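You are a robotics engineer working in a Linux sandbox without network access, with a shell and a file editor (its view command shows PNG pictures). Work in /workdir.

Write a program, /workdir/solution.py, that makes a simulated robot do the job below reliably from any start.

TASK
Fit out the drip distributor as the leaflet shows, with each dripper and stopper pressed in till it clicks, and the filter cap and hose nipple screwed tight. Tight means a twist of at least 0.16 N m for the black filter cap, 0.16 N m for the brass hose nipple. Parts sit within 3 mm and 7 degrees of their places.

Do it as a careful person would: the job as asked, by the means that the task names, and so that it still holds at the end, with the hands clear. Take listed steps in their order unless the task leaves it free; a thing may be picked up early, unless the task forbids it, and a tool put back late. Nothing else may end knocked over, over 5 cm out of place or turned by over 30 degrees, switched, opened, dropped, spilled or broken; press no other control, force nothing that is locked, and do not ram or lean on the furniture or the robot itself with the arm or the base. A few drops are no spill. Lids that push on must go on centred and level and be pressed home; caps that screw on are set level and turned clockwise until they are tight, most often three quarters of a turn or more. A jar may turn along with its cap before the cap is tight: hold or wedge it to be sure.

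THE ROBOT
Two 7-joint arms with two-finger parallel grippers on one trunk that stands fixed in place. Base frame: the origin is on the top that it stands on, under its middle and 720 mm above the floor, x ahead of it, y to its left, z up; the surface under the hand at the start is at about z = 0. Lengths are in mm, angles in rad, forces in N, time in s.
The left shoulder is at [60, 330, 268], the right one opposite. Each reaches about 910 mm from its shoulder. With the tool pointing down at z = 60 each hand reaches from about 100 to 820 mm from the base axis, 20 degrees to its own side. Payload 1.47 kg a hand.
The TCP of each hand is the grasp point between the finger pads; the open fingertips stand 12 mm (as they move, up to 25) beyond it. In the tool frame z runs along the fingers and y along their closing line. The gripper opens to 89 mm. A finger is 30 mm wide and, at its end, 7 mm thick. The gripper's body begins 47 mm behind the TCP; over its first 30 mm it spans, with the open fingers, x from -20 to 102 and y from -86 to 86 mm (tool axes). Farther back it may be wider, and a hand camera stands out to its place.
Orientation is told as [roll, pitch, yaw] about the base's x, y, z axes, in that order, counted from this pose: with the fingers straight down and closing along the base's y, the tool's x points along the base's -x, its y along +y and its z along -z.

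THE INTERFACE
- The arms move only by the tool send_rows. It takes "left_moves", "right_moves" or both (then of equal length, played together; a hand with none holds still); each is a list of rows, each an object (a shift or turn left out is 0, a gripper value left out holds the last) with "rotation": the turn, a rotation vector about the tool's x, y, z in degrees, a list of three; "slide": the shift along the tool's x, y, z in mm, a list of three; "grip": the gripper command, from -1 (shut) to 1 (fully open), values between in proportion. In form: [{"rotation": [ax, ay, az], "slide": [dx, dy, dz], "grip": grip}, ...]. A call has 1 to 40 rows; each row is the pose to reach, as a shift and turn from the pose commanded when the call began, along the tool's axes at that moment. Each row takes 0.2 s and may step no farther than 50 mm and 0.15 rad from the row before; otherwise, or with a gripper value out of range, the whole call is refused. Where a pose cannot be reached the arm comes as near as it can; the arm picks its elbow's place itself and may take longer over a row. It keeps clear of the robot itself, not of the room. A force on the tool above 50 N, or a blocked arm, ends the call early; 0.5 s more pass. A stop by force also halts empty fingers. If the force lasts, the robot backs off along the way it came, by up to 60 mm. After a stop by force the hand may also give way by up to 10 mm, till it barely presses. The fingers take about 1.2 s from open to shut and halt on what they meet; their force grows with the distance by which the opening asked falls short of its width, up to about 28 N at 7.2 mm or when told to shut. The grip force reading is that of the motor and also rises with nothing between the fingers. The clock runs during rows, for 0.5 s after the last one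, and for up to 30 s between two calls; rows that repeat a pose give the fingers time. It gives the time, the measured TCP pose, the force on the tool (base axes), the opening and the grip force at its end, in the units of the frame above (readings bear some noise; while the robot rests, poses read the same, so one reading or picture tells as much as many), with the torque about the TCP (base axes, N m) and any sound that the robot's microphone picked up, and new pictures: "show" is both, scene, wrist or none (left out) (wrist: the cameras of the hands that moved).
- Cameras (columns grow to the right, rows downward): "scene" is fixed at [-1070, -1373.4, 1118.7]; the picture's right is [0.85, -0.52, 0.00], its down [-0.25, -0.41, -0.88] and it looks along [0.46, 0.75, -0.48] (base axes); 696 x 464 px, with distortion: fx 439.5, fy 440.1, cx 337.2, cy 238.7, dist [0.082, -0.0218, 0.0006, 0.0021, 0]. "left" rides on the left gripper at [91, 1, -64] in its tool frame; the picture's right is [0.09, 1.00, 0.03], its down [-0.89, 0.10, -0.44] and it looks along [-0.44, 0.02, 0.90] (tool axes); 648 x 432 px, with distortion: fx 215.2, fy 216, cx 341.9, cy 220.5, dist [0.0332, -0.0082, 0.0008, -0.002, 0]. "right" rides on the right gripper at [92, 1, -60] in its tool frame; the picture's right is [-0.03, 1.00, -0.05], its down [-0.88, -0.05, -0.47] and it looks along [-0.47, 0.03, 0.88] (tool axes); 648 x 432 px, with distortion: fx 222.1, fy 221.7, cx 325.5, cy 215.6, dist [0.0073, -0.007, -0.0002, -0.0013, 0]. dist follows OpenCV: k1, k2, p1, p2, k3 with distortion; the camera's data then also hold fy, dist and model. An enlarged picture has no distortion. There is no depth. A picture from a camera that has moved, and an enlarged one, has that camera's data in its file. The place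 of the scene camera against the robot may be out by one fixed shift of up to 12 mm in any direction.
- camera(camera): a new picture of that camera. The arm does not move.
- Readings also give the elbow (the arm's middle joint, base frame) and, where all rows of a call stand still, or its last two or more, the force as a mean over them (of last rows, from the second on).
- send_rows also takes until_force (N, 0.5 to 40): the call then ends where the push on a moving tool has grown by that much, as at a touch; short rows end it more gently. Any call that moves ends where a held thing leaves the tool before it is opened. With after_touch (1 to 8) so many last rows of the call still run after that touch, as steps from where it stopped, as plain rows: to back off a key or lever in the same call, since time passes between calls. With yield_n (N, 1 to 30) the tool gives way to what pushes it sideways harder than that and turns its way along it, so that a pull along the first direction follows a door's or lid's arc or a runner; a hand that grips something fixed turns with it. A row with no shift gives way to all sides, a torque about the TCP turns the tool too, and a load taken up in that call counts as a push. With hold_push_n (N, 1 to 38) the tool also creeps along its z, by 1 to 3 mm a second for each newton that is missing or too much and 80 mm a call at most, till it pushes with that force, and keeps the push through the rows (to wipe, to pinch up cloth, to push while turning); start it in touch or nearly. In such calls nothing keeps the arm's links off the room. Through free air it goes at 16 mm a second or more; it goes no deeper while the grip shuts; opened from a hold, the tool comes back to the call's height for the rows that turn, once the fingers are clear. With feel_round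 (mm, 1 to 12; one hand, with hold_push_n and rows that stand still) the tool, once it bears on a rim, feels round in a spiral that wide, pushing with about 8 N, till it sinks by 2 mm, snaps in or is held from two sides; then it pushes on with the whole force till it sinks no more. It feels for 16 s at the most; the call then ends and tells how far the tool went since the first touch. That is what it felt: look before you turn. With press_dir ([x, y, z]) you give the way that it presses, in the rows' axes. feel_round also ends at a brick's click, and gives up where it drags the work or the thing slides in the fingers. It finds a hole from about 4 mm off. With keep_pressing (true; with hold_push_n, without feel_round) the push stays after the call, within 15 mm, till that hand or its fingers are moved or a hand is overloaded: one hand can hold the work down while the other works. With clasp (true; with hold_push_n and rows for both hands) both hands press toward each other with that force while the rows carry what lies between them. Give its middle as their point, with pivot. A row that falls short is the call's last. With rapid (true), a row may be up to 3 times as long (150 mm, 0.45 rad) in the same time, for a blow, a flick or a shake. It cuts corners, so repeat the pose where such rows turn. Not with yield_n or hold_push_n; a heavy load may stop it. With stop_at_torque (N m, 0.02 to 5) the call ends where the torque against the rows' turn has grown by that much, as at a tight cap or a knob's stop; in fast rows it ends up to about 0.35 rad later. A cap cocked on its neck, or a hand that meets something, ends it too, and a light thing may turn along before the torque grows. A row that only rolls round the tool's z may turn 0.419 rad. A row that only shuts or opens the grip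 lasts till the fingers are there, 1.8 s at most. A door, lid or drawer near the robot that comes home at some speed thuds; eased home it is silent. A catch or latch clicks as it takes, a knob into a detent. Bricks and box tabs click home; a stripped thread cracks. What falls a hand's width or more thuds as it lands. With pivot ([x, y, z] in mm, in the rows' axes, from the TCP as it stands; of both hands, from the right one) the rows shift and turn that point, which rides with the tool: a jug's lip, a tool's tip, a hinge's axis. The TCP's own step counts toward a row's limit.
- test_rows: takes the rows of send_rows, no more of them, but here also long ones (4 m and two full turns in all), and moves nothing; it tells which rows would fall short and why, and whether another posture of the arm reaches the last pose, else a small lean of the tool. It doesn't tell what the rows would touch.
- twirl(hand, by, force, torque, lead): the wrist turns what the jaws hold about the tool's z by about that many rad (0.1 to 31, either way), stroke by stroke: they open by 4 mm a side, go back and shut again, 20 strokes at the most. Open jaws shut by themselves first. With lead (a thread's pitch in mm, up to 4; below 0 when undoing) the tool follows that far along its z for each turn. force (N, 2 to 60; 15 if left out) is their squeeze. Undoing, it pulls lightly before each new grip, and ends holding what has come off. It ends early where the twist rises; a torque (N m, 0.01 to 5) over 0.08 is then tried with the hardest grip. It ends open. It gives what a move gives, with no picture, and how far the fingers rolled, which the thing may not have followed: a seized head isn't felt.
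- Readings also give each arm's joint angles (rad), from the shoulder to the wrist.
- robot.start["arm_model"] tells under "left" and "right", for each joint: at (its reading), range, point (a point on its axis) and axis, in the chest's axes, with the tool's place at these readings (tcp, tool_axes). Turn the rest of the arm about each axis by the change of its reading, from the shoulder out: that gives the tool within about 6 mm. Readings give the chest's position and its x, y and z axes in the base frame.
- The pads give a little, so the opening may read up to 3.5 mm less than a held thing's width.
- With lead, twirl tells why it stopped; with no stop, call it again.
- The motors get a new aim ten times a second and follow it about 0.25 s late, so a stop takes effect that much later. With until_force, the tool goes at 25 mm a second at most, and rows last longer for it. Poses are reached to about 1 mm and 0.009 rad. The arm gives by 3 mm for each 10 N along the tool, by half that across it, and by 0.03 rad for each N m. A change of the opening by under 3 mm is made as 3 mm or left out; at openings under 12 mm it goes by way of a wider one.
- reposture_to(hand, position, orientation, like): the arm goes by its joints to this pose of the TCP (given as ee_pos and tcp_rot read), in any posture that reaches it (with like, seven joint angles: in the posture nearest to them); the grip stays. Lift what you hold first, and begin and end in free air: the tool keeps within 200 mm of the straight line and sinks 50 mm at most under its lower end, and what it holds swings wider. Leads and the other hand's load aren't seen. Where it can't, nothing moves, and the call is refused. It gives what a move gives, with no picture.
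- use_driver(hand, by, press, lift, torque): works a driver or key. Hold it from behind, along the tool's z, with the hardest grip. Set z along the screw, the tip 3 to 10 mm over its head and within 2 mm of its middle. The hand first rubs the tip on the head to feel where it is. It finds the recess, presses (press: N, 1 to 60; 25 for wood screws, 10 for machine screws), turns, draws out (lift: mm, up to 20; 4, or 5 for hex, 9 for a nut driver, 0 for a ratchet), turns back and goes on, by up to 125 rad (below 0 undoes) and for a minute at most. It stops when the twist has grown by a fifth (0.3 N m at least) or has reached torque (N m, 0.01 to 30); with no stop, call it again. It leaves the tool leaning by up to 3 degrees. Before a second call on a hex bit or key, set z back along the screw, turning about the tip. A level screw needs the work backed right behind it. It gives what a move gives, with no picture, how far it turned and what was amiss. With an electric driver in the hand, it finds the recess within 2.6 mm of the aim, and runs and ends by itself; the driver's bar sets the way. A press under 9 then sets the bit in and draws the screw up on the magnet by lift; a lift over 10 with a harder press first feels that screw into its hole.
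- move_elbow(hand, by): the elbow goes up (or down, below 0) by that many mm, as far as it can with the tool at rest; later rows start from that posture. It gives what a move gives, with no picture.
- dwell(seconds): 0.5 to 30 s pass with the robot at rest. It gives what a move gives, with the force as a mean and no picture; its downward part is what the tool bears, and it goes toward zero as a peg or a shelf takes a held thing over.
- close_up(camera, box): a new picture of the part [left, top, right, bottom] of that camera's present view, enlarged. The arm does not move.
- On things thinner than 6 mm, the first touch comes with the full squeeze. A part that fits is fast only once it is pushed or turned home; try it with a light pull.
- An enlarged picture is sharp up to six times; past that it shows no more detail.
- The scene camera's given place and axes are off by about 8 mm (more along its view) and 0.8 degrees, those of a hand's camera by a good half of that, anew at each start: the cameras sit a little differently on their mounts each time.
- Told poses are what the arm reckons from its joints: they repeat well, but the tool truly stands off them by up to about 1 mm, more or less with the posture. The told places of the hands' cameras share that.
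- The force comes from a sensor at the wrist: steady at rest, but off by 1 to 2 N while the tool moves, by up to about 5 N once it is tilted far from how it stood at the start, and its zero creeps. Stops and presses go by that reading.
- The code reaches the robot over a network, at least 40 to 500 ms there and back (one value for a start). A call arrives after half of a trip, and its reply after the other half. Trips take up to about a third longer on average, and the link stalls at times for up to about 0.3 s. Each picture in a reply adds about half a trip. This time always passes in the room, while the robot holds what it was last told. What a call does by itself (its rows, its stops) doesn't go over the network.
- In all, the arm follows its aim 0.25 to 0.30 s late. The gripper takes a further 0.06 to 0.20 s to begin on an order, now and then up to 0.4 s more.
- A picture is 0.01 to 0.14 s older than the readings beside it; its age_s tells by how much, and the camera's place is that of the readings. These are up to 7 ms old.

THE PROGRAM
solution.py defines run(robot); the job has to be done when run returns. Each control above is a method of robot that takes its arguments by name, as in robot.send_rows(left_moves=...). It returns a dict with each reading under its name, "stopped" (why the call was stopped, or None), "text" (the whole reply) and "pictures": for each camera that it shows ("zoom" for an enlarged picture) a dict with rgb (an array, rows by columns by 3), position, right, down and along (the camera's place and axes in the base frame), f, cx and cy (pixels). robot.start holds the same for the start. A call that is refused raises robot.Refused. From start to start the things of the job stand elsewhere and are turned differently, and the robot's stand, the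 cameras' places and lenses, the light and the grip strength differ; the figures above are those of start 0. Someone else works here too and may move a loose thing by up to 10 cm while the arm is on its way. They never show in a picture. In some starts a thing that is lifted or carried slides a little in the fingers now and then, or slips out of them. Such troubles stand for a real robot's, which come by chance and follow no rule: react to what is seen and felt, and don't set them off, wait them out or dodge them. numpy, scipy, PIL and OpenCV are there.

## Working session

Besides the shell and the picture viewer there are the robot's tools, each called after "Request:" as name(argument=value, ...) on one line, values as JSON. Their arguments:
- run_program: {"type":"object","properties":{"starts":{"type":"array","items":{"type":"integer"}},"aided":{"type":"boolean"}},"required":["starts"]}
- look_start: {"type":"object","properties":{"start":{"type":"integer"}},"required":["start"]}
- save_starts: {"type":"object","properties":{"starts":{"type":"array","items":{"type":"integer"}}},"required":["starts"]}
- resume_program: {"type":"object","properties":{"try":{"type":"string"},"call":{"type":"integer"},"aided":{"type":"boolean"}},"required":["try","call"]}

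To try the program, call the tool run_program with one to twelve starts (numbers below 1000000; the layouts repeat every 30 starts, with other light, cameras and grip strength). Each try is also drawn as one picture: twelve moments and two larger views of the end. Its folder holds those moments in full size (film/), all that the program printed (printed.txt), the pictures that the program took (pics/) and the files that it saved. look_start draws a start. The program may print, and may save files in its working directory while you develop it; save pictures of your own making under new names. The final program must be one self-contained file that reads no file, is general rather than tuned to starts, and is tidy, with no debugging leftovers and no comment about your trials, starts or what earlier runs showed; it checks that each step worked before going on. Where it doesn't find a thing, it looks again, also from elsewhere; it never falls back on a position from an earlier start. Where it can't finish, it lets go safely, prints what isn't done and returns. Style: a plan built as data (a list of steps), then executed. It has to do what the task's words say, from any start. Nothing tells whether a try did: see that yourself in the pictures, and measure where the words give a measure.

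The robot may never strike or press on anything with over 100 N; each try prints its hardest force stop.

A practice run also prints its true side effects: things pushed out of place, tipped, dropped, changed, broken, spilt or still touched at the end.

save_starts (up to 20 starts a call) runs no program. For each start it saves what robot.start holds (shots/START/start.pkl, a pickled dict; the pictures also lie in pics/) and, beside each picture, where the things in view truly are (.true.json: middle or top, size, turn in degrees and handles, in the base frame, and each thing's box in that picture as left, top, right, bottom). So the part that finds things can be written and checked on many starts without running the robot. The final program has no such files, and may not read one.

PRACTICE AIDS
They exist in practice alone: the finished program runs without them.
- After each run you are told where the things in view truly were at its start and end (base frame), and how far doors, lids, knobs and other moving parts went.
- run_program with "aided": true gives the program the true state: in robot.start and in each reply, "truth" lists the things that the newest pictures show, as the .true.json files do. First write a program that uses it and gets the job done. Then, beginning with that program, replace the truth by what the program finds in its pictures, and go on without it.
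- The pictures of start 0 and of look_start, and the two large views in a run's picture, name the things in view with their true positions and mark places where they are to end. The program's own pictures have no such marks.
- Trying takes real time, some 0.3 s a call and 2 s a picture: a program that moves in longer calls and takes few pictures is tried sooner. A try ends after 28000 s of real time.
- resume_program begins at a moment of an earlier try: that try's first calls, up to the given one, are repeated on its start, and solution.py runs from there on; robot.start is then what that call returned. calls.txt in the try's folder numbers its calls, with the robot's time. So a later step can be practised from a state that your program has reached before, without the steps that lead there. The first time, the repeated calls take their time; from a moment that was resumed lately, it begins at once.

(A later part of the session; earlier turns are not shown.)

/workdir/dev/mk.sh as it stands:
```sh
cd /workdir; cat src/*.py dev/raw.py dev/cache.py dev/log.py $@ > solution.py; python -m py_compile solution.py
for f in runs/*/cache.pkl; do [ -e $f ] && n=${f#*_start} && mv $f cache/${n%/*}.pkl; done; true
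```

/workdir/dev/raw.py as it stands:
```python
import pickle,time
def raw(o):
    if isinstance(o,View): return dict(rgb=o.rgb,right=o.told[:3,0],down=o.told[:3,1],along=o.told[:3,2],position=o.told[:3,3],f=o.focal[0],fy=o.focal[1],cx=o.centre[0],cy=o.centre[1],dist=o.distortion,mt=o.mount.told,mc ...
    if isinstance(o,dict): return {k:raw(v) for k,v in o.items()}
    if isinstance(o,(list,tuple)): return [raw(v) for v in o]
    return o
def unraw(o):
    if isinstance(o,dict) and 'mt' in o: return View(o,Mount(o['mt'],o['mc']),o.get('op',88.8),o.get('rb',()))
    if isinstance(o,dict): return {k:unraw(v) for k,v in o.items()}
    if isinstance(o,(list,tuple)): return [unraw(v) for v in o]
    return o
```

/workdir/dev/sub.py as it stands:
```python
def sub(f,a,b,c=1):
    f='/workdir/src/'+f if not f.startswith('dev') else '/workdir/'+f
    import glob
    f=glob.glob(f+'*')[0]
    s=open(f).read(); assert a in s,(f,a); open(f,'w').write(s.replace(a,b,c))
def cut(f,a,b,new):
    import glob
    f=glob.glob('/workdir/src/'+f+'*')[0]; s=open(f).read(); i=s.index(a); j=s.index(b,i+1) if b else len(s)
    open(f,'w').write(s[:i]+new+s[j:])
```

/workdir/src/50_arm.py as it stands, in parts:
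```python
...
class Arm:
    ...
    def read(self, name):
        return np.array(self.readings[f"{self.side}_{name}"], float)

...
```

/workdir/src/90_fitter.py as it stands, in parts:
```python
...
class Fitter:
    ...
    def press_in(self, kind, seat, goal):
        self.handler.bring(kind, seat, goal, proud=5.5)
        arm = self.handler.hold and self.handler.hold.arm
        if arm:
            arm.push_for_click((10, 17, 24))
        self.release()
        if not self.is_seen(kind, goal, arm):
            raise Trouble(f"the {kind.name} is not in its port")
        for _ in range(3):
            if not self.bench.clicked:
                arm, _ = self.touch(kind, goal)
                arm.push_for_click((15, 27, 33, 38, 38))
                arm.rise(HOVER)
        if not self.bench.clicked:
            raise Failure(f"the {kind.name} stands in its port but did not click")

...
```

```bash
cd /workdir && ls runs/044_start87 | grep -v '^[dk][0-9]' ; ls runs/047_start87; cat runs/047_start87/printed.txt | head; grep -B6 -A1 'HEARD.*snap' runs/044_start104/log.txt | grep -E 'push|height|over' | cut -c1-150 | sed -n 1,40p; grep -B8 -A1 'HEARD.*snap' runs/044_start120/log.txt | grep -E 'push|height|over' | cut -c1-150 | sed -n 1,25p
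```

```text
calls.txt
film
film.png
log.txt
pics
printed.txt
solution.py
calls.txt
film
film.png
log.txt
printed.txt
solution.py
start [329.8 369.7 101.2] [-0.3  0.5  0.9] 0.0
15 [330.3 369.6 100.8] [-6.5 -1.2 13.8] 
22 [330.1 369.5 100.7] [-7.4 -3.1 21.7] 
28 [330.  369.3 100.7] [-8.2 -0.7 28.9] 
33 [329.7 369.4 100.9] [-8.5 -1.3 35. ] 
38 [329.5 369.3 100.9] [-5.2 -0.8 38.9] 
38 [329.3 369.3 100.9] [-2.5  0.1 37.6] 
[329.3 369.3 100.9] [-2.6  0.  37.4]
[329.7 369.2 151. ] [0.  0.1 0.3] 
652   push 10 {} [ 288.6 -168.2   71. ] [-1.4  4.9 10.2] {}
654   push 17 {} [ 288.2 -168.2   69.9] [-2.6  6.2 19. ] {}
716   push 10 {} [ 239.6 -264.2   69.9] [-3.3 -0.2 10.2] {}
718   push 17 {} [ 239.3 -264.3   69. ] [-4.5 -0.1 17.5] {}
871   push 9 {'feel_round': 4} [ 282.4 -296.4   62.9] [0.  0.5 0. ] [0.1, 0.1, -7.4]
873   push 10 {} [ 282.5 -296.5   62.5] [-1.9  6.9 10. ] {}
875   push 17 {} [ 282.5 -296.2   61.4] [-1.9  6.7 18.7] {}
1037   over left -75 0
1041   height 1.9
1043   push 15 {} [ 224.3 -168.5   97.2] [-1.5  5.1 14.9] {}
1045   push 27 {} [ 224.1 -168.6   97. ] [-3.4 11.3 29. ] {}
1048   push 33 {} [ 224.  -168.4   96.8] [-4.6 13.2 39. ] {}
1050   push 38 {} [ 223.8 -166.8   95.8] [-4.2 12.  45.8] {}
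1163   push 9 {'feel_round': 4} [ 239.  -304.2   69.7] [ 0.1 -1.4  6.1] [0.8, 0.6, -1.0]
1166   push 10 {} [ 239.3 -304.2   69.5] [-1.2 -0.5  9.7] {}
1168   push 17 {} [ 239.4 -304.1   69.3] [-1.8 -3.2 17. ] {}
1170   push 24 {} [ 239.3 -304.6   67.5] [-2.4 -1.2 25.8] {}
1279   push 10 {} [ 287.3 -209.1   70.3] [-1.7  6.3 11.3] {}
1281   push 17 {} [ 287.3 -209.    70.1] [-1.2  5.1 18.3] {}
1283   push 24 {} [ 287.1 -208.8   68.6] [-0.7  3.1 23.6] {}
1408   push 24 {} [ 203.5 -202.6   70.7] [-1.3  7.2 28.2] {}
1429   over right 45 0
1433   height 1.92
1436   push 15 {} [ 222.  -212.9   88.5] [-1.9 -1.1 13. ] {}
1438   push 27 {} [ 222.  -213.    87.3] [-4.2 -2.8 25.8] {}
1501   hover [0.1 0.7 0. ] [0. 0. 0.] m1.00 s0.94 #83
1530   push 9 {'feel_round': 4} [ 286.  -254.8   70.5] [-1.2 -0.3  0.1] [-0.4, 0.1, -1.0]
837   push 10 {} [ 329.3 -355.2   74.6] [-3.7  0.  11.1] {}
840   push 17 {} [ 329.1 -355.5   73.6] [-5.6  0.2 17.5] {}
939   push 9 {'feel_round': 4} [ 273.  -456.8   65.4] [-3.7  3.3  2.8] [-0.6, -1.6, -9.2]
942   push 10 {} [ 272.9 -456.8   65.1] [-4.1  3.2 10. ] {}
944   push 17 {} [ 272.8 -456.8   64.7] [-1.8  2.5 17.5] {}
946   push 24 {} [ 272.8 -456.8   64.6] [-2.5  0.4 24.7] {}
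959   over right 120 0
963   height 2.04
966   push 15 {} [ 283.9 -438.5  101.2] [-2.2  2.8 14.9] {}
1030   push 17 {} [ 318.  -490.6   65. ] [-4.   0.6 17.8] {}
1033   push 24 {} [ 317.8 -490.6   64.9] [-1.3 -0.5 26.4] {}
1048   over right 45 0
1053   height 2.44
1055   push 15 {} [ 337.4 -479.7  102.1] [-4.2  1.7 14.8] {}
1058   push 27 {} [ 337.4 -479.9  101.9] [-9.   4.7 28.6] {}
1060   push 33 {} [ 336.6 -479.4  101.2] [-12.1   6.5  36.4] {}
1152   push 9 {'feel_round': 4} [ 267.2 -363.    75.4] [-2.1  2.   0.6] [-1.1, -1.9, -9.2]
1155   push 10 {} [ 267.5 -363.3   75. ] [-2.5  2.5  9.1] {}
1157   push 17 {} [ 267.6 -362.7   74.2] [-0.6  3.1 13.4] {}
1270   push 9 {'feel_round': 4} [ 271.9 -496.7   69.4] [-3.4  2.5  1.8] [0.1, -2.7, -9.8]
1273   push 10 {} [ 272.  -496.5   69. ] [-3.3  1.9  9.8] {}
1275   push 17 {} [ 272.  -496.3   68.8] [-3.6  1.3 15.9] {}
1278   push 24 {} [ 271.6 -496.5   67.6] [-1.3  0.  23.7] {}
1433   push 9 {'feel_round': 4} [ 311.8 -398.8   75.1] [-2.   1.4  1.1] [-1.0, -0.3, -9.3]
1436   push 10 {} [ 311.8 -399.1   74.6] [-2.3  2.1  9.6] {}
```

Request:
resume_program(try="044_start87", call=428)

```text
start 87: the program ran to its end; ended at 686 s after 7 calls; force stops 0; side effects: none; picture: runs/048_start87/film.png
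truly, at the start (base frame, mm): mesh filter middle [198.0, 301.0, 26.0], turned 116.0 degrees; green dripper middle [136.0, 206.0, 8.0], turned 175.0 degrees; white stopper middle [392.0, 99.0, 5.0], turned 84.0 degrees; red dripper middle [72.0, 177.0, 8.0], turned -113.0 degrees; blue dripper middle [186.0, 44.0, 8.0], turned -139.0 degrees; red dripper middle [442.0, 136.0, 10.0], turned 1.0 degrees; blue dripper middle [345.0, 167.0, 17.0], turned 57.0 degrees; black filter cap middle [178.0, 556.0, 17.0], turned -140.0 degrees; brass hose nipple middle [390.0, 401.0, 10.0], turned 10.0 degrees; pressing plate middle [359.0, 716.0, 45.0], turned -88.0 degrees; steel hoop middle [501.0, 707.0, 4.0], turned -65.0 degrees; pump piston leaflet middle [510.0, -149.0, 136.0], turned -97.0 degrees; drip distributor leaflet middle [614.0, 305.0, 136.0], turned -93.0 degrees; red valve disc middle [315.0, -21.0, 2.0], turned -93.0 degrees; brass spreader middle [255.0, 27.0, 8.0], turned -115.0 degrees; black piston nut middle [317.0, -188.0, 5.0], turned -126.0 degrees
truly, at the end (base frame, mm): red dripper middle [100.0, 35.0, 7.0], turned -16.0 degrees; green dripper middle [136.0, 206.0, 8.0], turned 175.0 degrees; white stopper middle [392.0, 99.0, 5.0], turned 84.0 degrees; red dripper middle [72.0, 177.0, 8.0], turned -113.0 degrees; blue dripper middle [186.0, 44.0, 8.0], turned -139.0 degrees; white stopper middle [132.0, 148.0, 5.0], turned 144.0 degrees; red dripper middle [331.0, 369.0, 60.0], turned -10.0 degrees; blue dripper middle [345.0, 167.0, 17.0], turned 57.0 degrees; black filter cap middle [330.0, 437.0, 71.0], turned -41.0 degrees; brass hose nipple middle [285.0, 478.0, 60.0], turned 27.0 degrees; drip distributor leaflet middle [614.0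, 305.0, 136.0], turned -93.0 degrees; pressing plate middle [359.0, 716.0, 45.0], turned -88.0 degrees; brass spreader middle [255.0, 27.0, 8.0], turned -115.0 degrees; steel hoop middle [501.0, 707.0, 4.0], turned -65.0 degrees; red valve disc middle [315.0, -21.0, 2.0], turned -93.0 degrees; wire guard middle [446.0, -486.0, 48.0], turned 173.0 degrees
start [350.5 369.8  72.3] [ 2.5 -3.6  2.3] 20.9
10 [350.6 369.8  72.1] [ 1.1 -3.5  8.9] 
17 [350.8 369.8  71.8] [-1.4 -2.2 15.9] 
24 [350.7 369.6  70.9] [-2.6 -2.9 22. ] snap
[350.8 369.6  70.9] [-2.6 -2.7 21.7]
[350.7 369.6  70.8] [0.1 0.5 0.3] snap
[350.  369.3 120.5] [0.  0.5 0.1] snap
```

```bash
cd /workdir && python - <<'E'
exec(open('dev/sub.py').read())
sub('90','(10, 17, 24))','(10, 17, 24, 24))')
sub('90','(15, 27, 33, 38, 38)','(15, 22, 28, 33, 38, 38)')
E
sh dev/mk.sh; cat src/10_kin.py src/20_cam.py src/25_fit.py
```

```text
# ---------------------------------------------------------------- the robot's shape

FULL_OPENING = 88.8
FINGER_HALF_WIDTH = 15.0
MAST = np.array([[0, 0, 25, 52], [40, 0, 85, 38], [-50, 0, 85, 42], [-130, 0, 850, 85]]
                + [[15 - 0.27 * h, 0, 100 + h, 26] for h in range(0, 700, 40)], float)


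def fingertip(opening):
    """How far the fingertips stand beyond the TCP; they swing on links of 55 mm."""
    return np.sqrt(55.0 ** 2 - (opening / 2 - 8.9) ** 2) - 30.0


def hand_boxes(opening, camera):
    """The hand as boxes (low corner, high corner) in tool axes, for the half with y >= 0."""
    y, tip, (cx, _, cz) = opening / 2, fingertip(opening), camera
    return np.array([
        [[-15, y, tip - 42], [15, y + 6.5, tip]],
        [[-9, y, tip - 45], [9, y + 13, tip - 8]],
        [[-15, y, -47], [15, y + 15, tip - 40]],
        [[-8, y, -50], [8, y + 30, tip - 48]],
        [[-8, y, -70], [8, y + 48, tip - 60]],
        [[-24, 0, -80], [33, 52, -46]],
        [[-38, 0, -180], [38, 54, -80]],
        [[-58, 0, -120], [-30, 19, -78]],
        [[30, 0, -128], [cx, 12, cz - 25]],
        [[cx - 22, 0, cz - 40], [cx + 10, 25, cz - 2]],
        [[cx, 0, cz - 40], [cx + 20, 25, cz - 14]],
        [[-42, 0, -290], [42, 42, -180]]])


def box_points(boxes, spacing, faces):
    """Points that lie on so many faces of a box, for boxes and their mirror images in y."""
    points = []
    for low, high in boxes:
        grid = np.array(list(itertools.product(*(
            np.linspace(a, b, int((b - a) / spacing) + 2) for a, b in zip(low, high)))))
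        points.append(grid[((grid == low) | (grid == high)).sum(axis=1) >= faces])
    return np.vstack(points + [half * [1, -1, 1] for half in points])


def hand_balls(opening, camera):
    """The hand as balls (x, y, z, radius) in tool axes."""
    y, tip, (cx, cy, cz) = opening / 2, fingertip(opening), camera
    half = [[0, y + 4, tip - 14, 19], [0, y + 6, tip - 38, 18], [0, y + 30, tip - 66, 18],
            [4, 22, -78, 38], [0, 18, -122, 42]]
    rest = [[-40, 0, -99, 29], [cx, cy, cz - 20, 30], [55, 0, -112, 15],
            [0, 0, -165, 44], [0, 0, -205, 44], [0, 0, -248, 46]]
    return np.array(half + [[x, -y, z, r] for x, y, z, r in half] + rest, float)


def ball_gap(a, b):
    """Least gap between two sets of balls, for each posture in a batch."""
    p, q = a[..., :3], np.swapaxes(b[..., :3], -1, -2)
    apart = np.sqrt(np.abs((p * p).sum(-1, keepdims=True) + (q * q).sum(-2, keepdims=True) - 2 * p @ q))
    return (apart - a[..., :, None, 3] - b[..., None, :, 3]).min(axis=(-1, -2))


class Chain:
    """Kinematics of one arm, for batches of postures."""

    def __init__(self, start, side):
        model = start["arm_model"][side]
        chest = pose(np.array(start["chest axes"]).T, start["chest position"])
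        self.zero = np.array(model["at"])
        self.low, self.high = np.array(model["range"]).T
        self.points = to_base(chest, np.array(model["point"]))
        self.axes = unit(np.array(model["axis"]) @ chest[:3, :3].T)
        self.tool = chest @ pose(np.array(model["tool_axes"]).T, model["tcp"])
        self.cross = np.cross(np.eye(3), self.axes[:, None])
        self.column = np.array([[*self.points[0, :2], z, 58 if z < 160 else 54] for z in range(20, 270, 40)])
        self.upright_seeds, self.swung_seeds = self._seeds(0.2), self._seeds(1.5)

    def _seeds(self, swing):
        """Random postures with the elbow swung aside by no more than that, and their index."""
        seeds = np.random.default_rng(0).uniform([-2.4, -1.3, -swing, 0.6, -2.9, -1.5, 0],
                                                 [2.4, 1.5, swing, 3.1, 2.9, 2.9, 0], (40000, 7))
        keys = [self._key(self.forward(some)[0]) for some in np.split(seeds, 20)]
        return seeds, cKDTree(np.vstack(keys))

    @staticmethod
    def _key(tools):
        return np.hstack([tools[:, :3, 3] / 200 - 1.2 * tools[:, :3, 2], tools[:, :3, 2]])

    def forward(self, postures):
        """Tool poses, joint points and joint axes."""
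        angles = (np.atleast_2d(postures) - self.zero)[..., None, None]
        rotation, shift, points, axes = np.eye(3)[None], np.zeros((len(angles), 3)), [], []
        for i, cross in enumerate(self.cross):
            points.append(rotation @ self.points[i] + shift)
            rotation = rotation @ (np.eye(3) + np.sin(angles[:, i]) * cross
                                   + (1 - np.cos(angles[:, i])) * (cross @ cross))
            shift = points[-1] - rotation @ self.points[i]
            axes.append(rotation @ self.axes[i])
        motion = np.tile(np.eye(4), (len(angles), 1, 1))
        motion[:, :3, :3], motion[:, :3, 3] = rotation, shift
        return motion @ self.tool, np.stack(points, 1), np.stack(axes, 1)

    def follow(self, tools, postures, rounds=10, settle=0):
        """Postures near the given ones that reach the tool poses, and which of them do."""
        postures = np.array(postures, float)
        for step in range(rounds):
            now, points, axes = self.forward(postures)
            twist = np.cross(now[:, :3, :3], tools[:, :3, :3], axis=1).sum(axis=2) / 2
            error = np.hstack([(tools[:, :3, 3] - now[:, :3, 3]) / 300, twist])
            lever = now[:, None, :3, 3] - points
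            jac_t = np.concatenate([np.cross(axes, lever) / 300, axes], axis=2)
            jac = jac_t.transpose(0, 2, 1)
            pull = np.zeros_like(postures)
            if step < settle:
                pull = np.clip(postures, self.low + 0.4, self.high - 0.4) - postures
                pull[:, 2] = np.clip(-0.2 * postures[:, 2], -0.07, 0.07)
            wanted = error[..., None] - jac @ pull[..., None]
            move = (jac_t @ np.linalg.solve(jac @ jac_t + 1e-3 * np.eye(6), wanted))[..., 0] + pull
            postures += move / np.maximum(1, np.abs(move).max(axis=1, keepdims=True) / 0.5)
        facing = (now[:, :3, :3] * tools[:, :3, :3]).sum(axis=(1, 2)) > 2.9
        return postures, (norm(error) < 2e-3) & facing & (self.slack(postures) > 0.1)

    def solve(self, tools):
        """Distinct postures for a batch of tool poses, with the index of the pose of each."""
        postures, index = self._solve(tools, *self.upright_seeds)
        hard = np.setdiff1d(np.arange(len(tools)), index[self.slack(postures) > 0.35])
        if not len(hard):
            return postures, index
        more, which = self._solve(tools[hard], *self.swung_seeds)
        return np.vstack([postures, more]), np.concatenate([index, hard[which]])

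    def _solve(self, tools, seeds, tree, tries=5):
        nearest = tree.query(self._key(tools), tries)[1].ravel()
        index = np.repeat(np.arange(len(tools)), tries)
        postures, tools = seeds[nearest], tools[index]
        now, _, axes = self.forward(postures)
        have, want = now[:, :3, 0], tools[:, :3, 0]
        postures[:, 6] = np.arctan2((np.cross(have, want) * axes[:, 6]).sum(1), (have * want).sum(1))
        postures, _ = self.follow(tools, postures, rounds=5)
        postures = (postures + np.pi) % (2 * np.pi) - np.pi
        postures, good = self.follow(tools, postures, rounds=12, settle=8)
        postures, index = postures[good], index[good]
        first = np.unique(np.column_stack([index, np.round(postures[:, 4:] / 1.5)]), axis=0,
                          return_index=True)[1]
        return postures[first], index[first]

    def slack(self, postures):
        return np.minimum(postures - self.low, self.high - postures).min(axis=-1)

    def strain(self, postures):
        """How awkward postures are: near a joint's end, stretched, twisted or wrist in line."""
        return (6 * np.maximum(0, 0.45 - self.slack(postures)) + np.abs(postures[:, 2])
                + 6 * np.maximum(0, 1.0 - postures[:, 3])
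                + 4 * np.maximum(0, 0.4 - np.abs(postures[:, 5])))

    def balls(self, postures, hand):
        """Balls round the upper arm, the forearm with the wrist, and the hand."""
        tools, points, axes = self.forward(postures)
        shoulder, top, elbow, wrist = (points[:, i] for i in (1, 2, 3, 5))
        root = wrist + axes[:, 4] * ((elbow - wrist) * axes[:, 4]).sum(1, keepdims=True)
        motor = shoulder + 85 * axes[:, 1]
        upper = [(shoulder + 40 * axes[:, 1], 50)]
        upper += [(motor + t * (top - motor), 50) for t in np.linspace(0, 1, 6)]
        upper += [(elbow + side * axes[:, 3], 52) for side in (-50, 50)]
        fore = [(root + t * (wrist - root), 46) for t in np.linspace(0, 0.87, 8)]
        fore += [(wrist + side * axes[:, 5], 38) for side in (-38, 0, 38)]

        def stack(balls):
            return np.stack([np.column_stack([c, np.full(len(c), r)]) for c, r in balls], axis=1)

        held = [(tools[:, :3, :3] @ ball[:3] + tools[:, :3, 3], ball[3]) for ball in hand]
        return stack(upper), stack(fore), stack(held)


# ---------------------------------------------------------------- cameras

class View:
    """One picture of a hand camera, with its lens and its corrected place."""

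    def __init__(self, picture, mount, opening=FULL_OPENING, robot=()):
        self.rgb = np.ascontiguousarray(picture["rgb"])
        self.size = np.array(self.rgb.shape[1::-1])
        axes = np.column_stack([picture[key] for key in ("right", "down", "along")])
        self.told = pose(Rotation.from_matrix(axes).as_matrix(), picture["position"])
        self.focal = np.array([picture["f"], picture.get("fy", picture["f"])])
        self.centre = np.array([picture["cx"], picture["cy"]])
        self.distortion = np.array(picture.get("dist", np.zeros(5)))
        self.mount, self.opening, self.robot = mount, opening, robot

    @property
    def pose(self):
        return self.told @ self.mount.correction

    @property
    def tool(self):
        return self.told @ np.linalg.inv(self.mount.told)

    def _distort(self, flat):
        if not self.distortion.any():
            return flat
        k1, k2, p1, p2, k3 = self.distortion
        x, y = flat[..., 0], flat[..., 1]
        r2 = np.minimum(x * x + y * y, 4.0)
        gain = 1 + r2 * (k1 + r2 * (k2 + r2 * k3))
        return np.stack([x * gain + 2 * p1 * x * y + p2 * (r2 + 2 * x * x),
                         y * gain + 2 * p2 * x * y + p1 * (r2 + 2 * y * y)], axis=-1)

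    def project(self, points):
        local = to_local(self.pose, points)
        flat = np.clip(local[..., :2] / np.maximum(local[..., 2:], 1e-3), -5, 5)
        return self._distort(flat) * self.focal + self.centre

    def bearings(self, pixels):
        """Unit rays through pixels, in the camera's own axes."""
        flat = seen = (np.asarray(pixels, float) - self.centre) / self.focal
        for _ in range(6):
            flat = flat + seen - self._distort(flat)
        return unit(np.concatenate([flat, np.ones_like(flat[..., :1])], axis=-1))

    def on_level(self, pixels, z):
        """Where the rays through pixels meet the level z."""
        eye, rays = self.pose[:3, 3], self.bearings(pixels) @ self.pose[:3, :3].T
        return eye + rays * (z - eye[2]) / np.minimum(rays[..., 2:], -1e-3)

    def shows(self, points, border=0):
        pixels = self.project(points)
        return ((pixels >= border) & (pixels <= self.size - 1 - border)).all(axis=-1)

    def pixels_per_mm(self, point):
        return self.focal[0] / max(to_local(self.pose, point)[2], 1.0)


@dataclass
class Mount:
    """A camera's place on its hand as told, and the correction found for it."""
    told: np.ndarray = None
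    correction: np.ndarray = field(default_factory=pose)


def sample(image, pixels):
    """Bilinear samples of an image at a two-dimensional array of pixels."""
    return cv2.remap(image, pixels.astype(np.float32), None, cv2.INTER_LINEAR,
                     borderMode=cv2.BORDER_REPLICATE)


def blurred(image, sigma):
    return cv2.GaussianBlur(image.astype(np.float32), (0, 0), sigma)


def morphed(image, operation, size):
    disc = cv2.getStructuringElement(cv2.MORPH_ELLIPSE, (size, size))
    return cv2.morphologyEx(image.astype(np.float32), operation, disc)


def hand_mask(view, opening, grow=2.0):
    """The pixels of a view that the camera's own hand covers."""
    mask = np.zeros(view.rgb.shape[:2], np.uint8)
    for (low, high), side in itertools.product(hand_boxes(opening, np.zeros(3))[:6], (1, -1)):
        corners = np.array(list(itertools.product(*zip(low - grow, high + grow)))) * [1, side, 1]
        fill_hull(mask, view.project(to_base(view.tool, corners)))
    return mask > 0


def fill_hull(mask, pixels):
    cv2.fillConvexPoly(mask, cv2.convexHull(np.round(pixels * 8).astype(np.int32)), 1, shift=3)


def brightness(view):
    return view.rgb.astype(np.float32).mean(axis=2)


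# ---------------------------------------------------------------- fitting outlines to pictures

@dataclass
class Marks:
    """Points on a model's edges, and where a picture shows those edges."""
    view: View
    ends: np.ndarray
    share: np.ndarray
    normals: np.ndarray
    pixels: np.ndarray
    strength: np.ndarray = None

    def only(self, keep):
        arrays = (self.ends, self.share, self.normals, self.pixels)
        return Marks(self.view, *(array[keep] for array in arrays))

    def misfit(self, vertices):
        first, second = vertices[self.ends[:, 0]], vertices[self.ends[:, 1]]
        points = first + self.share[:, None] * (second - first)
        return ((self.view.project(points) - self.pixels) * self.normals).sum(axis=1)

    def snap(self, image, reach):
        """Move the marks to the nearest clear edge: a fall outward, or in colour any change."""
        steps = np.arange(-reach - 1, reach + 2)
        profile = sample(image, self.pixels[:, None] + steps[:, None] * self.normals[:, None])
        fall = profile[:, :-2] - profile[:, 2:]
        fall = norm(fall) if fall.ndim == 3 else fall
        near = np.exp(-0.7 * (steps[2:-2] / reach) ** 2)
        peak, rows = np.argmax(fall[:, 1:-1] * near, axis=1) + 1, np.arange(len(fall))
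        before, top, after = (fall[rows, peak + i] for i in (-1, 0, 1))
        between = np.clip((after - before) / np.maximum(4 * top - 2 * (before + after), 1e-6), -1, 1)
        self.pixels = self.pixels + (peak - reach + between)[:, None] * self.normals
        self.strength = np.clip(top / max(np.median(top), 1e-6), 0, 1)
        return self


def marks_along(view, vertices, ends, spacing=4.0):
    """Marks spread along edges that have the model's inside on their right."""
    pixels = view.project(vertices)
    span = pixels[ends[:, 1]] - pixels[ends[:, 0]]
    length = np.cumsum(norm(span))
    along = np.arange(0, length[-1], min(spacing, length[-1] / 12))
    edge = np.searchsorted(length, along, side="right")
    share = 1 - (length[edge] - along) / norm(span)[edge]
    marks = Marks(view, ends[edge], share, unit(span[edge, ::-1] * [1, -1]),
                  pixels[ends[edge, 0]] + share[:, None] * span[edge])
    return marks.only(((marks.pixels > 3) & (marks.pixels < view.size - 4)).all(axis=1))


def hull_marks(view, vertices, indices, spacing=4.0):
    """Marks round the outline of one convex piece of a model."""
    pixels = view.project(vertices[indices]).astype(np.float32)
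    ring = np.asarray(indices)[cv2.convexHull(pixels, returnPoints=False).ravel()]
    return marks_along(view, vertices, np.column_stack([ring, np.roll(ring, -1)]), spacing)


def softened(residuals, scale):
    """Residuals whose squares grow only slowly beyond `scale`, so that outliers do no harm."""
    return np.sign(residuals) * scale * np.sqrt(np.log1p((residuals / scale) ** 2))


def minimise(residuals, values):
    return least_squares(lambda change: residuals(values + change - 1), np.ones(len(values)),
                         diff_step=1e-4, x_scale="jac", max_nfev=12, ftol=1e-4).x + values - 1


# ---------------------------------------------------------------- calibrating the hand cameras

def crossing(view_a, bearings_a, view_b, bearings_b):
    """Where pairs of rays pass each other, and the angle by which they miss."""
    (a, ray_a), (b, ray_b) = ((view.pose[:3, 3], bearings @ view.pose[:3, :3].T)
                              for view, bearings in ((view_a, bearings_a), (view_b, bearings_b)))
    across = np.cross(ray_a, ray_b)
    reach = (np.cross(b - a, ray_b) * across).sum(axis=1) / np.maximum(norm(across) ** 2, 1e-9)
    return a + reach[:, None] * ray_a, unit(across) @ (b - a) / np.maximum(reach, 50)


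def matched_features(views):
    """Spots seen in two views: a list of (view, bearings, other view, its bearings)."""
    sift, features, pairs = cv2.SIFT_create(2500, contrastThreshold=0.012), [], []
    for view in views:
        free = ~hand_mask(view, FULL_OPENING, grow=7.0)
        spots, looks = sift.detectAndCompute(cv2.cvtColor(view.rgb, cv2.COLOR_RGB2GRAY),
                                             free.astype(np.uint8))
        features.append((view, view.bearings(np.array([s.pt for s in spots]) - 0.25), looks))
    for (view_a, at_a, looks_a), (view_b, at_b, looks_b) in itertools.combinations(features, 2):
        matches = cv2.BFMatcher().knnMatch(looks_a, looks_b, k=2)
        index = np.array([(best.queryIdx, best.trainIdx) for best, second in matches
                          if best.distance < 0.8 * second.distance], int).reshape(-1, 2)
        points, miss = crossing(view_a, at_a[index[:, 0]], view_b, at_b[index[:, 1]])
        index = index[(np.abs(miss) < 0.05) & (points[:, 2] > -900) & (points[:, 2] < 330)]
        if len(index) > 12:
            pairs.append((view_a, at_a[index[:, 0]], view_b, at_b[index[:, 1]]))
    return pairs


def pad_edges(side):
    """The far edge and the tip edge of an open finger's pad, in tool axes."""
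    y, tip = FULL_OPENING / 2, fingertip(FULL_OPENING) - 1.45
    ends = np.array([[-14.8, y, tip - 32], [-14.8, y, tip - 5], [-9, y, tip], [9, y, tip]])
    return ends[::side] * [1, side, 1]


def calibrate(views):
    """Correct a camera's place from its own open fingers and from spots seen twice."""
    def apply(values):
        views[0].mount.correction = pose(turn(np.radians(values[3:])), values[:3])

    def residuals(values):
        apply(values)
        parts = [values / [5, 5, 8, 0.5, 0.5, 0.5]]
        parts += [softened(crossing(*pair)[1] * 220, reach / 4) for pair in pairs]
        parts += [3 * marks.strength * softened(marks.misfit(edges), reach / 4)
                  for marks, edges in zip(fingers, outlines)]
        return np.concatenate(parts)

    pairs, values = matched_features(views), np.zeros(6)
    lightest = np.max([brightness(view) for view in views], axis=0)
    dark = -np.minimum(lightest, 0.7 * np.median(lightest))
    outlines = [to_base(views[0].tool, pad_edges(side)) for side in (1, -1)]
    for reach in (28, 12, 5, 2):
        apply(values)
        fingers = [marks_along(views[0], edges, np.arange(4).reshape(2, 2), 1.5).snap(dark, reach)
                   for edges in outlines]
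        values = minimise(residuals, values)
    apply(values)


def level_grid(low, high, step, z=0.0):
    x, y = np.meshgrid(*(np.arange(a, b, step, np.float32) for a, b in zip(low, high)), indexing="ij")
    return np.stack([x, y, np.full_like(x, z)], axis=-1)


def texture(view):
    """The fine pattern of a picture, free of lighting; zero on the hand and outside."""
    grey = np.log(brightness(view) + 10)
    fine = cv2.GaussianBlur(grey, (0, 0), 0.7) - cv2.GaussianBlur(grey, (0, 0), 2.5)
    fine /= np.sqrt(cv2.GaussianBlur(fine * fine, (0, 0), 4) + 1e-4)
    fine[hand_mask(view, FULL_OPENING, grow=6.0)] = 0
    return np.pad(fine[1:-1, 1:-1], 1)


def table_height(views):
    """The level at which the pictures' patterns agree best."""
    grid, levels = level_grid((-100, -1000), (600, 1000), 5), np.arange(-24.0, 18, 2)
    patterns, agreement = [texture(view) for view in views], []
    for z in levels:
        seen = np.array([sample(pattern, view.project(grid + UP * z))
                         for pattern, view in zip(patterns, views)])
        agreement.append((seen.sum(axis=0) ** 2 - (seen ** 2).sum(axis=0)).sum())
    best = np.argmax(agreement[1:-1])
    below, top, above = agreement[best:best + 3]
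    return float(levels[best + 1] + (above - below) / (2 * top - below - above))
```

Request:
run_program(starts=[153,154,155,156,159,160,161,162,163])

```text
start 153: the program ran to its end; ended at 1784 s after 1314 calls; force stops 0; side effects: none; picture: runs/049_start153/film.png
truly, at the start (base frame, mm): mesh filter middle [27.0, 549.0, 20.0], turned 148.0 degrees; red dripper middle [376.0, 205.0, 4.0], turned -100.0 degrees; green dripper middle [184.0, 82.0, 4.0], turned -133.0 degrees; white stopper middle [327.0, 103.0, 2.0], turned -77.0 degrees; red dripper middle [173.0, 212.0, 4.0], turned 173.0 degrees; blue dripper middle [109.0, 150.0, 4.0], turned 148.0 degrees; white stopper middle [277.0, 53.0, 2.0], turned 96.0 degrees; blue dripper middle [125.0, 204.0, 4.0], turned 25.0 degrees; black filter cap middle [203.0, 612.0, 13.0], turned -5.0 degrees; brass hose nipple middle [318.0, 520.0, 6.0], turned -85.0 degrees; pump piston leaflet middle [521.0, -52.0, 137.0], turned -85.0 degrees; red valve disc middle [331.0, 29.0, -1.0], turned -67.0 degrees; pressing plate middle [146.0, 823.0, 45.0], turned -63.0 degrees; black piston nut middle [379.0, -126.0, 2.0], turned -109.0 degrees; steel hoop middle [306.0, 753.0, 2.0], turned -108.0 degrees; red yoke middle [166.0, 921.0, 2.0], turned 6.0 degrees
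truly, at the end (base frame, mm): red dripper middle [247.0, 281.0, 51.0], turned -93.0 degrees; green dripper middle [239.0, 370.0, 51.0], turned -41.0 degrees; white stopper middle [194.0, 366.0, 47.0], turned 12.0 degrees; red dripper middle [198.0, 321.0, 51.0], turned -17.0 degrees; blue dripper middle [190.0, 411.0, 51.0], turned -29.0 degrees; white stopper middle [243.0, 326.0, 47.0], turned -3.0 degrees; red dripper middle [235.0, 415.0, 51.0], turned -19.0 degrees; blue dripper middle [203.0, 277.0, 51.0], turned -60.0 degrees; black filter cap middle [221.0, 475.0, 62.0], turned -120.0 degrees; brass hose nipple middle [174.0, 503.0, 51.0], turned -164.0 degrees
The drip distributor is fitted out.

start 154: the program ran to its end; ended at 1517 s after 988 calls; force stops 0; side effects: none; picture: runs/049_start154/film.png
truly, at the start (base frame, mm): mesh filter middle [453.0, 586.0, 18.0], turned 29.0 degrees; red dripper middle [169.0, 31.0, 2.0], turned -144.0 degrees; green dripper middle [391.0, 113.0, 2.0], turned -96.0 degrees; white stopper middle [395.0, 178.0, 0.0], turned -114.0 degrees; red dripper middle [53.0, 117.0, 2.0], turned 95.0 degrees; blue dripper middle [265.0, 14.0, 2.0], turned -134.0 degrees; white stopper middle [314.0, 51.0, 0.0], turned 24.0 degrees; red dripper middle [120.0, 142.0, 1.0], turned 65.0 degrees; blue dripper middle [10.0, 190.0, 2.0], turned -104.0 degrees; black filter cap middle [403.0, 450.0, 10.0], turned 56.0 degrees; brass hose nipple middle [359.0, 373.0, 4.0], turned -10.0 degrees; drip distributor leaflet middle [599.0, 310.0, 119.0], turned -86.0 degrees; pump piston leaflet middle [495.0, -132.0, 119.0], turned -92.0 degrees; steel hoop middle [418.0, 691.0, -1.0], turned -131.0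 degrees; red valve disc middle [324.0, -18.0, -3.0], turned -79.0 degrees; pressing plate middle [240.0, 700.0, 39.0], turned -85.0 degrees
truly, at the end (base frame, mm): red dripper middle [266.0, 233.0, 49.0], turned -90.0 degrees; green dripper middle [269.0, 323.0, 49.0], turned -29.0 degrees; white stopper middle [224.0, 324.0, 45.0], turned -14.0 degrees; red dripper middle [271.0, 367.0, 49.0], turned 95.0 degrees; blue dripper middle [221.0, 234.0, 49.0], turned -76.0 degrees; white stopper middle [268.0, 278.0, 45.0], turned -19.0 degrees; red dripper middle [223.0, 279.0, 49.0], turned -101.0 degrees; blue dripper middle [226.0, 369.0, 49.0], turned 126.0 degrees; black filter cap middle [265.0, 429.0, 59.0], turned 118.0 degrees; brass hose nipple middle [221.0, 463.0, 49.0], turned 2.0 degrees; wire guard middle [460.0, -473.0, 43.0], turned 178.0 degrees; short wall middle [461.0, -445.0, 43.0], turned 178.0 degrees
The drip distributor is fitted out.

start 155: the program ran to its end; ended at 1757 s after 1129 calls; force stops 0; side effects: none; picture: runs/049_start155/film.png
truly, at the start (base frame, mm): mesh filter middle [37.0, 523.0, 17.0], turned 140.0 degrees; red dripper middle [359.0, 91.0, 1.0], turned 77.0 degrees; green dripper middle [79.0, 205.0, 1.0], turned 155.0 degrees; red dripper middle [272.0, 82.0, 1.0], turned -131.0 degrees; red dripper middle [439.0, 268.0, 1.0], turned -31.0 degrees; blue dripper middle [232.0, 252.0, 1.0], turned -91.0 degrees; black filter cap middle [345.0, 319.0, 10.0], turned 16.0 degrees; brass hose nipple middle [333.0, 494.0, 4.0], turned -31.0 degrees; pump piston leaflet middle [528.0, -16.0, 123.0], turned -83.0 degrees; drip distributor leaflet middle [480.0, 548.0, 123.0],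 turned -78.0 degrees; red valve disc middle [363.0, 17.0, -3.0], turned -58.0 degrees; black piston nut middle [376.0, -83.0, 0.0], turned -74.0 degrees; brass spreader middle [261.0, 24.0, 3.0], turned -71.0 degrees; new leather middle [352.0, -175.0, -1.0], turned -25.0 degrees
truly, at the end (base frame, mm): red dripper middle [196.0, 352.0, 47.0], turned -28.0 degrees; green dripper middle [233.0, 399.0, 47.0], turned 27.0 degrees; white stopper middle [238.0, 357.0, 43.0], turned 13.0 degrees; red dripper middle [243.0, 314.0, 47.0], turned -71.0 degrees; blue dripper middle [201.0, 309.0, 47.0], turned -71.0 degrees; white stopper middle [191.0, 394.0, 43.0], turned 16.0 degrees; red dripper middle [228.0, 442.0, 47.0], turned -69.0 degrees; blue dripper middle [185.0, 436.0, 47.0], turned 154.0 degrees; black filter cap middle [213.0, 499.0, 57.0], turned -121.0 degrees; brass hose nipple middle [167.0, 524.0, 47.0], turned 59.0 degrees
The drip distributor is fitted out.

start 156: the program ran to its end; ended at 1583 s after 1110 calls; force stops 0; side effects: none; picture: runs/049_start156/film.png
truly, at the start (base frame, mm): mesh filter middle [244.0, -32.0, 24.0], turned 173.0 degrees; red dripper middle [196.0, -437.0, 9.0], turned 168.0 degrees; green dripper middle [159.0, -589.0, 8.0], turned -136.0 degrees; white stopper middle [134.0, -540.0, 6.0], turned -104.0 degrees; red dripper middle [376.0, -614.0, 7.0], turned 87.0 degrees; blue dripper middle [112.0, -450.0, 7.0], turned -78.0 degrees; white stopper middle [368.0, -554.0, 6.0], turned -67.0 degrees; red dripper middle [168.0, -423.0, 7.0], turned -102.0 degrees; blue dripper middle [367.0, -486.0, 7.0], turned 126.0 degrees; black filter cap middle [401.0, -117.0, 16.0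], turned -1.0 degrees; drip distributor leaflet middle [588.0, -88.0, 125.0], turned -79.0 degrees; steel hoop middle [344.0, 118.0, 7.0], turned -101.0 degrees; red valve disc middle [289.0, -697.0, 3.0], turned -39.0 degrees; brass spreader middle [274.0, -616.0, 8.0], turned -72.0 degrees; split leather middle [227.0, -966.0, 4.0], turned -130.0 degrees; new leather middle [320.0, -886.0, 4.0], turned -90.0 degrees
truly, at the end (base frame, mm): mesh filter middle [247.0, -172.0, 51.0], turned 150.0 degrees; red dripper middle [258.0, -231.0, 54.0], turned -88.0 degrees; green dripper middle [261.0, -275.0, 54.0], turned -27.0 degrees; white stopper middle [264.0, -319.0, 50.0], turned -130.0 degrees; red dripper middle [267.0, -363.0, 54.0], turned 31.0 degrees; blue dripper middle [223.0, -365.0, 54.0], turned -11.0 degrees; white stopper middle [217.0, -278.0, 50.0], turned 14.0 degrees; red dripper middle [220.0, -322.0, 54.0], turned -5.0 degrees; blue dripper middle [214.0, -234.0, 54.0], turned -26.0 degrees; black filter cap middle [247.0, -172.0, 64.0], turned -138.0 degrees; brass hose nipple middle [201.0, -143.0, 54.0], turned -158.0 degrees; berry press leaflet middle [549.0, 427.0, 125.0], turned -86.0 degrees; berry press pan middle [210.0, 406.0, 88.0], turned -86.0 degrees
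The drip distributor is fitted out.

start 159: the program ran to its end; ended at 1535 s after 969 calls; force stops 0; side effects: none; picture: runs/049_start159/film.png
truly, at the start (base frame, mm): mesh filter middle [177.0, 66.0, 21.0], turned -47.0 degrees; red dripper middle [-21.0, -481.0, 5.0], turned 89.0 degrees; green dripper middle [338.0, -587.0, 5.0], turned -132.0 degrees; white stopper middle [242.0, -608.0, 3.0], turned -14.0 degrees; red dripper middle [215.0, -518.0, 17.0], turned -138.0 degrees; blue dripper middle [87.0, -484.0, 5.0], turned -120.0 degrees; white stopper middle [345.0, -521.0, 3.0], turned -135.0 degrees; red dripper middle [74.0, -431.0, 5.0], turned -91.0 degrees; blue dripper middle [56.0, -564.0, 5.0], turned 103.0 degrees; black filter cap middle [328.0, -113.0, 13.0], turned 18.0 degrees; brass hose nipple middle [308.0, -205.0, 7.0], turned 149.0 degrees; brass spreader middle [113.0, -643.0, 5.0], turned -106.0 degrees; black piston nut middle [240.0, -737.0, 3.0], turned -126.0 degrees; steel hoop middle [391.0, 95.0, 3.0], turned -143.0 degrees; split leather middle [165.0, -908.0, 1.0], turned -38.0 degrees; red valve disc middle [285.0, -684.0, 0.0], turned -148.0 degrees
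truly, at the end (base frame, mm): mesh filter middle [244.0, -182.0, 47.0], turned -149.0 degrees; red dripper middle [204.0, -327.0, 50.0], turned -17.0 degrees; green dripper middle [248.0, -284.0, 50.0], turned 3.0 degrees; white stopper middle [247.0, -328.0, 46.0], turned -21.0 degrees; red dripper middle [246.0, -371.0, 50.0], turned 56.0 degrees; blue dripper middle [206.0, -240.0, 50.0], turned 49.0 degrees; white stopper middle [205.0, -283.0, 46.0], turned 37.0 degrees; red dripper middle [250.0, -241.0, 50.0], turned 54.0 degrees; blue dripper middle [203.0, -370.0, 50.0], turned 11.0 degrees; black filter cap middle [244.0, -181.0, 60.0], turned -170.0 degrees; brass hose nipple middle [201.0, -149.0, 50.0], turned -15.0 degrees; berry press pan middle [259.0, 398.0, 90.0], turned -92.0 degrees
The drip distributor is fitted out.

start 160: the program ran to its end; ended at 1653 s after 1192 calls; force stops 0; side effects: none; picture: runs/049_start160/film.png
truly, at the start (base frame, mm): mesh filter middle [231.0, 684.0, 18.0], turned -31.0 degrees; red dripper middle [133.0, 174.0, 1.0], turned -158.0 degrees; green dripper middle [487.0, 192.0, 1.0], turned 75.0 degrees; red dripper middle [421.0, 210.0, 1.0], turned -2.0 degrees; blue dripper middle [285.0, 231.0, 1.0], turned 7.0 degrees; red dripper middle [378.0, 51.0, 1.0], turned -59.0 degrees; blue dripper middle [138.0, 263.0, 1.0], turned -143.0 degrees; black filter cap middle [446.0, 519.0, 10.0], turned -109.0 degrees; pump piston leaflet middle [500.0, -90.0, 118.0], turned -97.0 degrees; red valve disc middle [332.0, -31.0, -5.0], turned -40.0 degrees; drip distributor leaflet middle [648.0, 443.0, 118.0], turned -113.0 degrees; brass spreader middle [238.0, 45.0, 0.0],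 turned -141.0 degrees; black piston nut middle [354.0, -135.0, -2.0], turned -42.0 degrees; steel hoop middle [508.0, 753.0, -1.0], turned -48.0 degrees; new leather middle [300.0, -258.0, -4.0], turned -51.0 degrees; split leather middle [199.0, -242.0, -4.0], turned -47.0 degrees
truly, at the end (base frame, mm): red dripper middle [321.0, 427.0, 50.0], turned 23.0 degrees; green dripper middle [316.0, 381.0, 50.0], turned -85.0 degrees; white stopper middle [310.0, 334.0, 46.0], turned -152.0 degrees; red dripper middle [304.0, 287.0, 50.0], turned -124.0 degrees; blue dripper middle [275.0, 433.0, 50.0], turned 140.0 degrees; white stopper middle [269.0, 386.0, 46.0], turned -26.0 degrees; red dripper middle [263.0, 340.0, 50.0], turned -43.0 degrees; blue dripper middle [258.0, 293.0, 50.0], turned -131.0 degrees; black filter cap middle [321.0, 492.0, 61.0], turned -87.0 degrees; brass hose nipple middle [278.0, 532.0, 50.0], turned -1.0 degrees; wire guard middle [435.0, -427.0, 41.0], turned 173.0 degrees; short wall middle [439.0, -399.0, 41.0], turned 173.0 degrees
The drip distributor is fitted out.

start 161: the program ran to its end; ended at 1445 s after 1020 calls; force stops 0; side effects: none; picture: runs/049_start161/film.png
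truly, at the start (base frame, mm): mesh filter middle [110.0, 689.0, 16.0], turned 45.0 degrees; red dripper middle [383.0, 124.0, 0.0], turned 180.0 degrees; green dripper middle [69.0, 191.0, 0.0], turned -45.0 degrees; white stopper middle [184.0, 146.0, -2.0], turned 86.0 degrees; red dripper middle [324.0, 119.0, 0.0], turned -13.0 degrees; blue dripper middle [220.0, 287.0, 0.0], turned -52.0 degrees; white stopper middle [402.0, 237.0, -2.0], turned -61.0 degrees; red dripper middle [475.0, 275.0, 0.0], turned 99.0 degrees; blue dripper middle [195.0, 176.0, 0.0], turned 88.0 degrees; black filter cap middle [418.0, 551.0, 8.0], turned 120.0 degrees; brass hose nipple middle [179.0, 551.0, 2.0], turned 12.0 degrees; pump piston leaflet middle [520.0, -26.0, 129.0], turned -94.0 degrees; red valve disc middle [294.0, 12.0, -5.0], turned -48.0 degrees; brass spreader middle [258.0, 99.0, 0.0], turned -50.0 degrees; new leather middle [302.0, -167.0, -4.0], turned -90.0 degrees; pressing plate middle [296.0, 894.0, 43.0], turned -95.0 degrees
truly, at the end (base frame, mm): red dripper middle [302.0, 348.0, 46.0], turned -77.0 degrees; green dripper middle [307.0, 436.0, 46.0], turned -87.0 degrees; white stopper middle [304.0, 392.0, 42.0], turned -19.0 degrees; red dripper middle [260.0, 394.0, 46.0], turned -71.0 degrees; blue dripper middle [266.0, 482.0, 46.0], turned 138.0 degrees; white stopper middle [263.0, 438.0, 42.0], turned 5.0 degrees; red dripper middle [310.0, 480.0, 46.0], turned -79.0 degrees; blue dripper middle [258.0, 350.0, 46.0], turned -78.0 degrees; black filter cap middle [306.0, 541.0, 56.0], turned 80.0 degrees; brass hose nipple middle [264.0, 575.0, 46.0], turned -21.0 degrees
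The drip distributor is fitted out.

start 162: the program ran to its end; ended at 1740 s after 951 calls; force stops 0; side effects: none; picture: runs/049_start162/film.png
truly, at the start (base frame, mm): mesh filter middle [155.0, -253.0, 23.0], turned 106.0 degrees; red dripper middle [155.0, -486.0, 5.0], turned 84.0 degrees; green dripper middle [64.0, -583.0, 5.0], turned -136.0 degrees; white stopper middle [149.0, -701.0, 3.0], turned -128.0 degrees; red dripper middle [353.0, -631.0, 5.0], turned -41.0 degrees; blue dripper middle [432.0, -682.0, 5.0], turned 158.0 degrees; white stopper middle [107.0, -497.0, 3.0], turned 167.0 degrees; red dripper middle [215.0, -627.0, 5.0], turned 5.0 degrees; blue dripper middle [132.0, -554.0, 5.0], turned -5.0 degrees; black filter cap middle [351.0, -214.0, 15.0], turned -81.0 degrees; brass hose nipple middle [96.0, -112.0, 7.0], turned 40.0 degrees; steel hoop middle [420.0, 62.0, 2.0], turned -104.0 degrees; drip distributor leaflet middle [576.0, -233.0, 124.0], turned -102.0 degrees; pressing plate middle [217.0, 83.0, 42.0], turned -85.0 degrees; red yoke middle [301.0, 183.0, 2.0], turned -3.0 degrees; brass spreader middle [247.0, -700.0, 4.0], turned -95.0 degrees
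truly, at the end (base frame, mm): mesh filter middle [284.0, -219.0, 54.0], turned 123.0 degrees; red dripper middle [312.0, -434.0, 57.0], turned -121.0 degrees; green dripper middle [303.0, -335.0, 57.0], turned 27.0 degrees; white stopper middle [254.0, -340.0, 53.0], turned -14.0 degrees; red dripper middle [258.0, -389.0, 57.0], turned 44.0 degrees; blue dripper middle [262.0, -439.0, 57.0], turned -152.0 degrees; white stopper middle [308.0, -385.0, 53.0], turned -88.0 degrees; red dripper middle [299.0, -286.0, 57.0], turned -45.0 degrees; blue dripper middle [250.0, -290.0, 57.0], turned -4.0 degrees; black filter cap middle [285.0, -219.0, 69.0], turned -49.0 degrees; brass hose nipple middle [232.0, -188.0, 57.0], turned 112.0 degrees; berry press pan middle [233.0, 347.0, 85.0], turned -85.0 degrees
The drip distributor is fitted out.

start 163: the program ran to its end; ended at 1911 s after 1142 calls; force stops 0; side effects: none; picture: runs/049_start163/film.png
truly, at the start (base frame, mm): mesh filter middle [134.0, -12.0, 18.0], turned 113.0 degrees; red dripper middle [334.0, -490.0, 2.0], turned -79.0 degrees; green dripper middle [448.0, -510.0, 2.0], turned 123.0 degrees; white stopper middle [273.0, -355.0, 0.0], turned -107.0 degrees; red dripper middle [443.0, -336.0, 2.0], turned 149.0 degrees; blue dripper middle [273.0, -473.0, 1.0], turned -136.0 degrees; white stopper middle [485.0, -319.0, 0.0], turned 34.0 degrees; red dripper middle [392.0, -459.0, 2.0], turned 144.0 degrees; blue dripper middle [429.0, -396.0, 2.0], turned 173.0 degrees; black filter cap middle [443.0, -201.0, 10.0], turned 125.0 degrees; brass hose nipple middle [365.0, -112.0, 4.0], turned -147.0 degrees; drip distributor leaflet middle [626.0, -128.0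, 136.0], turned -79.0 degrees; steel hoop middle [397.0, 195.0, 0.0], turned -55.0 degrees; brass spreader middle [258.0, -537.0, 3.0], turned -38.0 degrees; pressing plate middle [214.0, 189.0, 44.0], turned -58.0 degrees; red valve disc middle [389.0, -607.0, -3.0], turned -142.0 degrees
truly, at the end (base frame, mm): mesh filter middle [291.0, -97.0, 44.0], turned 152.0 degrees; red dripper middle [320.0, -284.0, 48.0], turned 92.0 degrees; green dripper middle [310.0, -198.0, 48.0], turned 34.0 degrees; white stopper middle [315.0, -241.0, 43.0], turned -175.0 degrees; red dripper middle [272.0, -246.0, 48.0], turned 32.0 degrees; blue dripper middle [277.0, -289.0, 48.0], turned 4.0 degrees; white stopper middle [267.0, -203.0, 43.0], turned 15.0 degrees; red dripper middle [305.0, -155.0, 48.0], turned 4.0 degrees; blue dripper middle [262.0, -160.0, 48.0], turned 154.0 degrees; black filter cap middle [290.0, -97.0, 58.0], turned -91.0 degrees; brass hose nipple middle [243.0, -71.0, 48.0], turned 143.0 degrees; berry press leaflet middle [560.0, 519.0, 136.0], turned -83.0 degrees; berry press pan middle [222.0, 479.0, 82.0], turned -83.0 degrees
The drip distributor is fitted out.
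```

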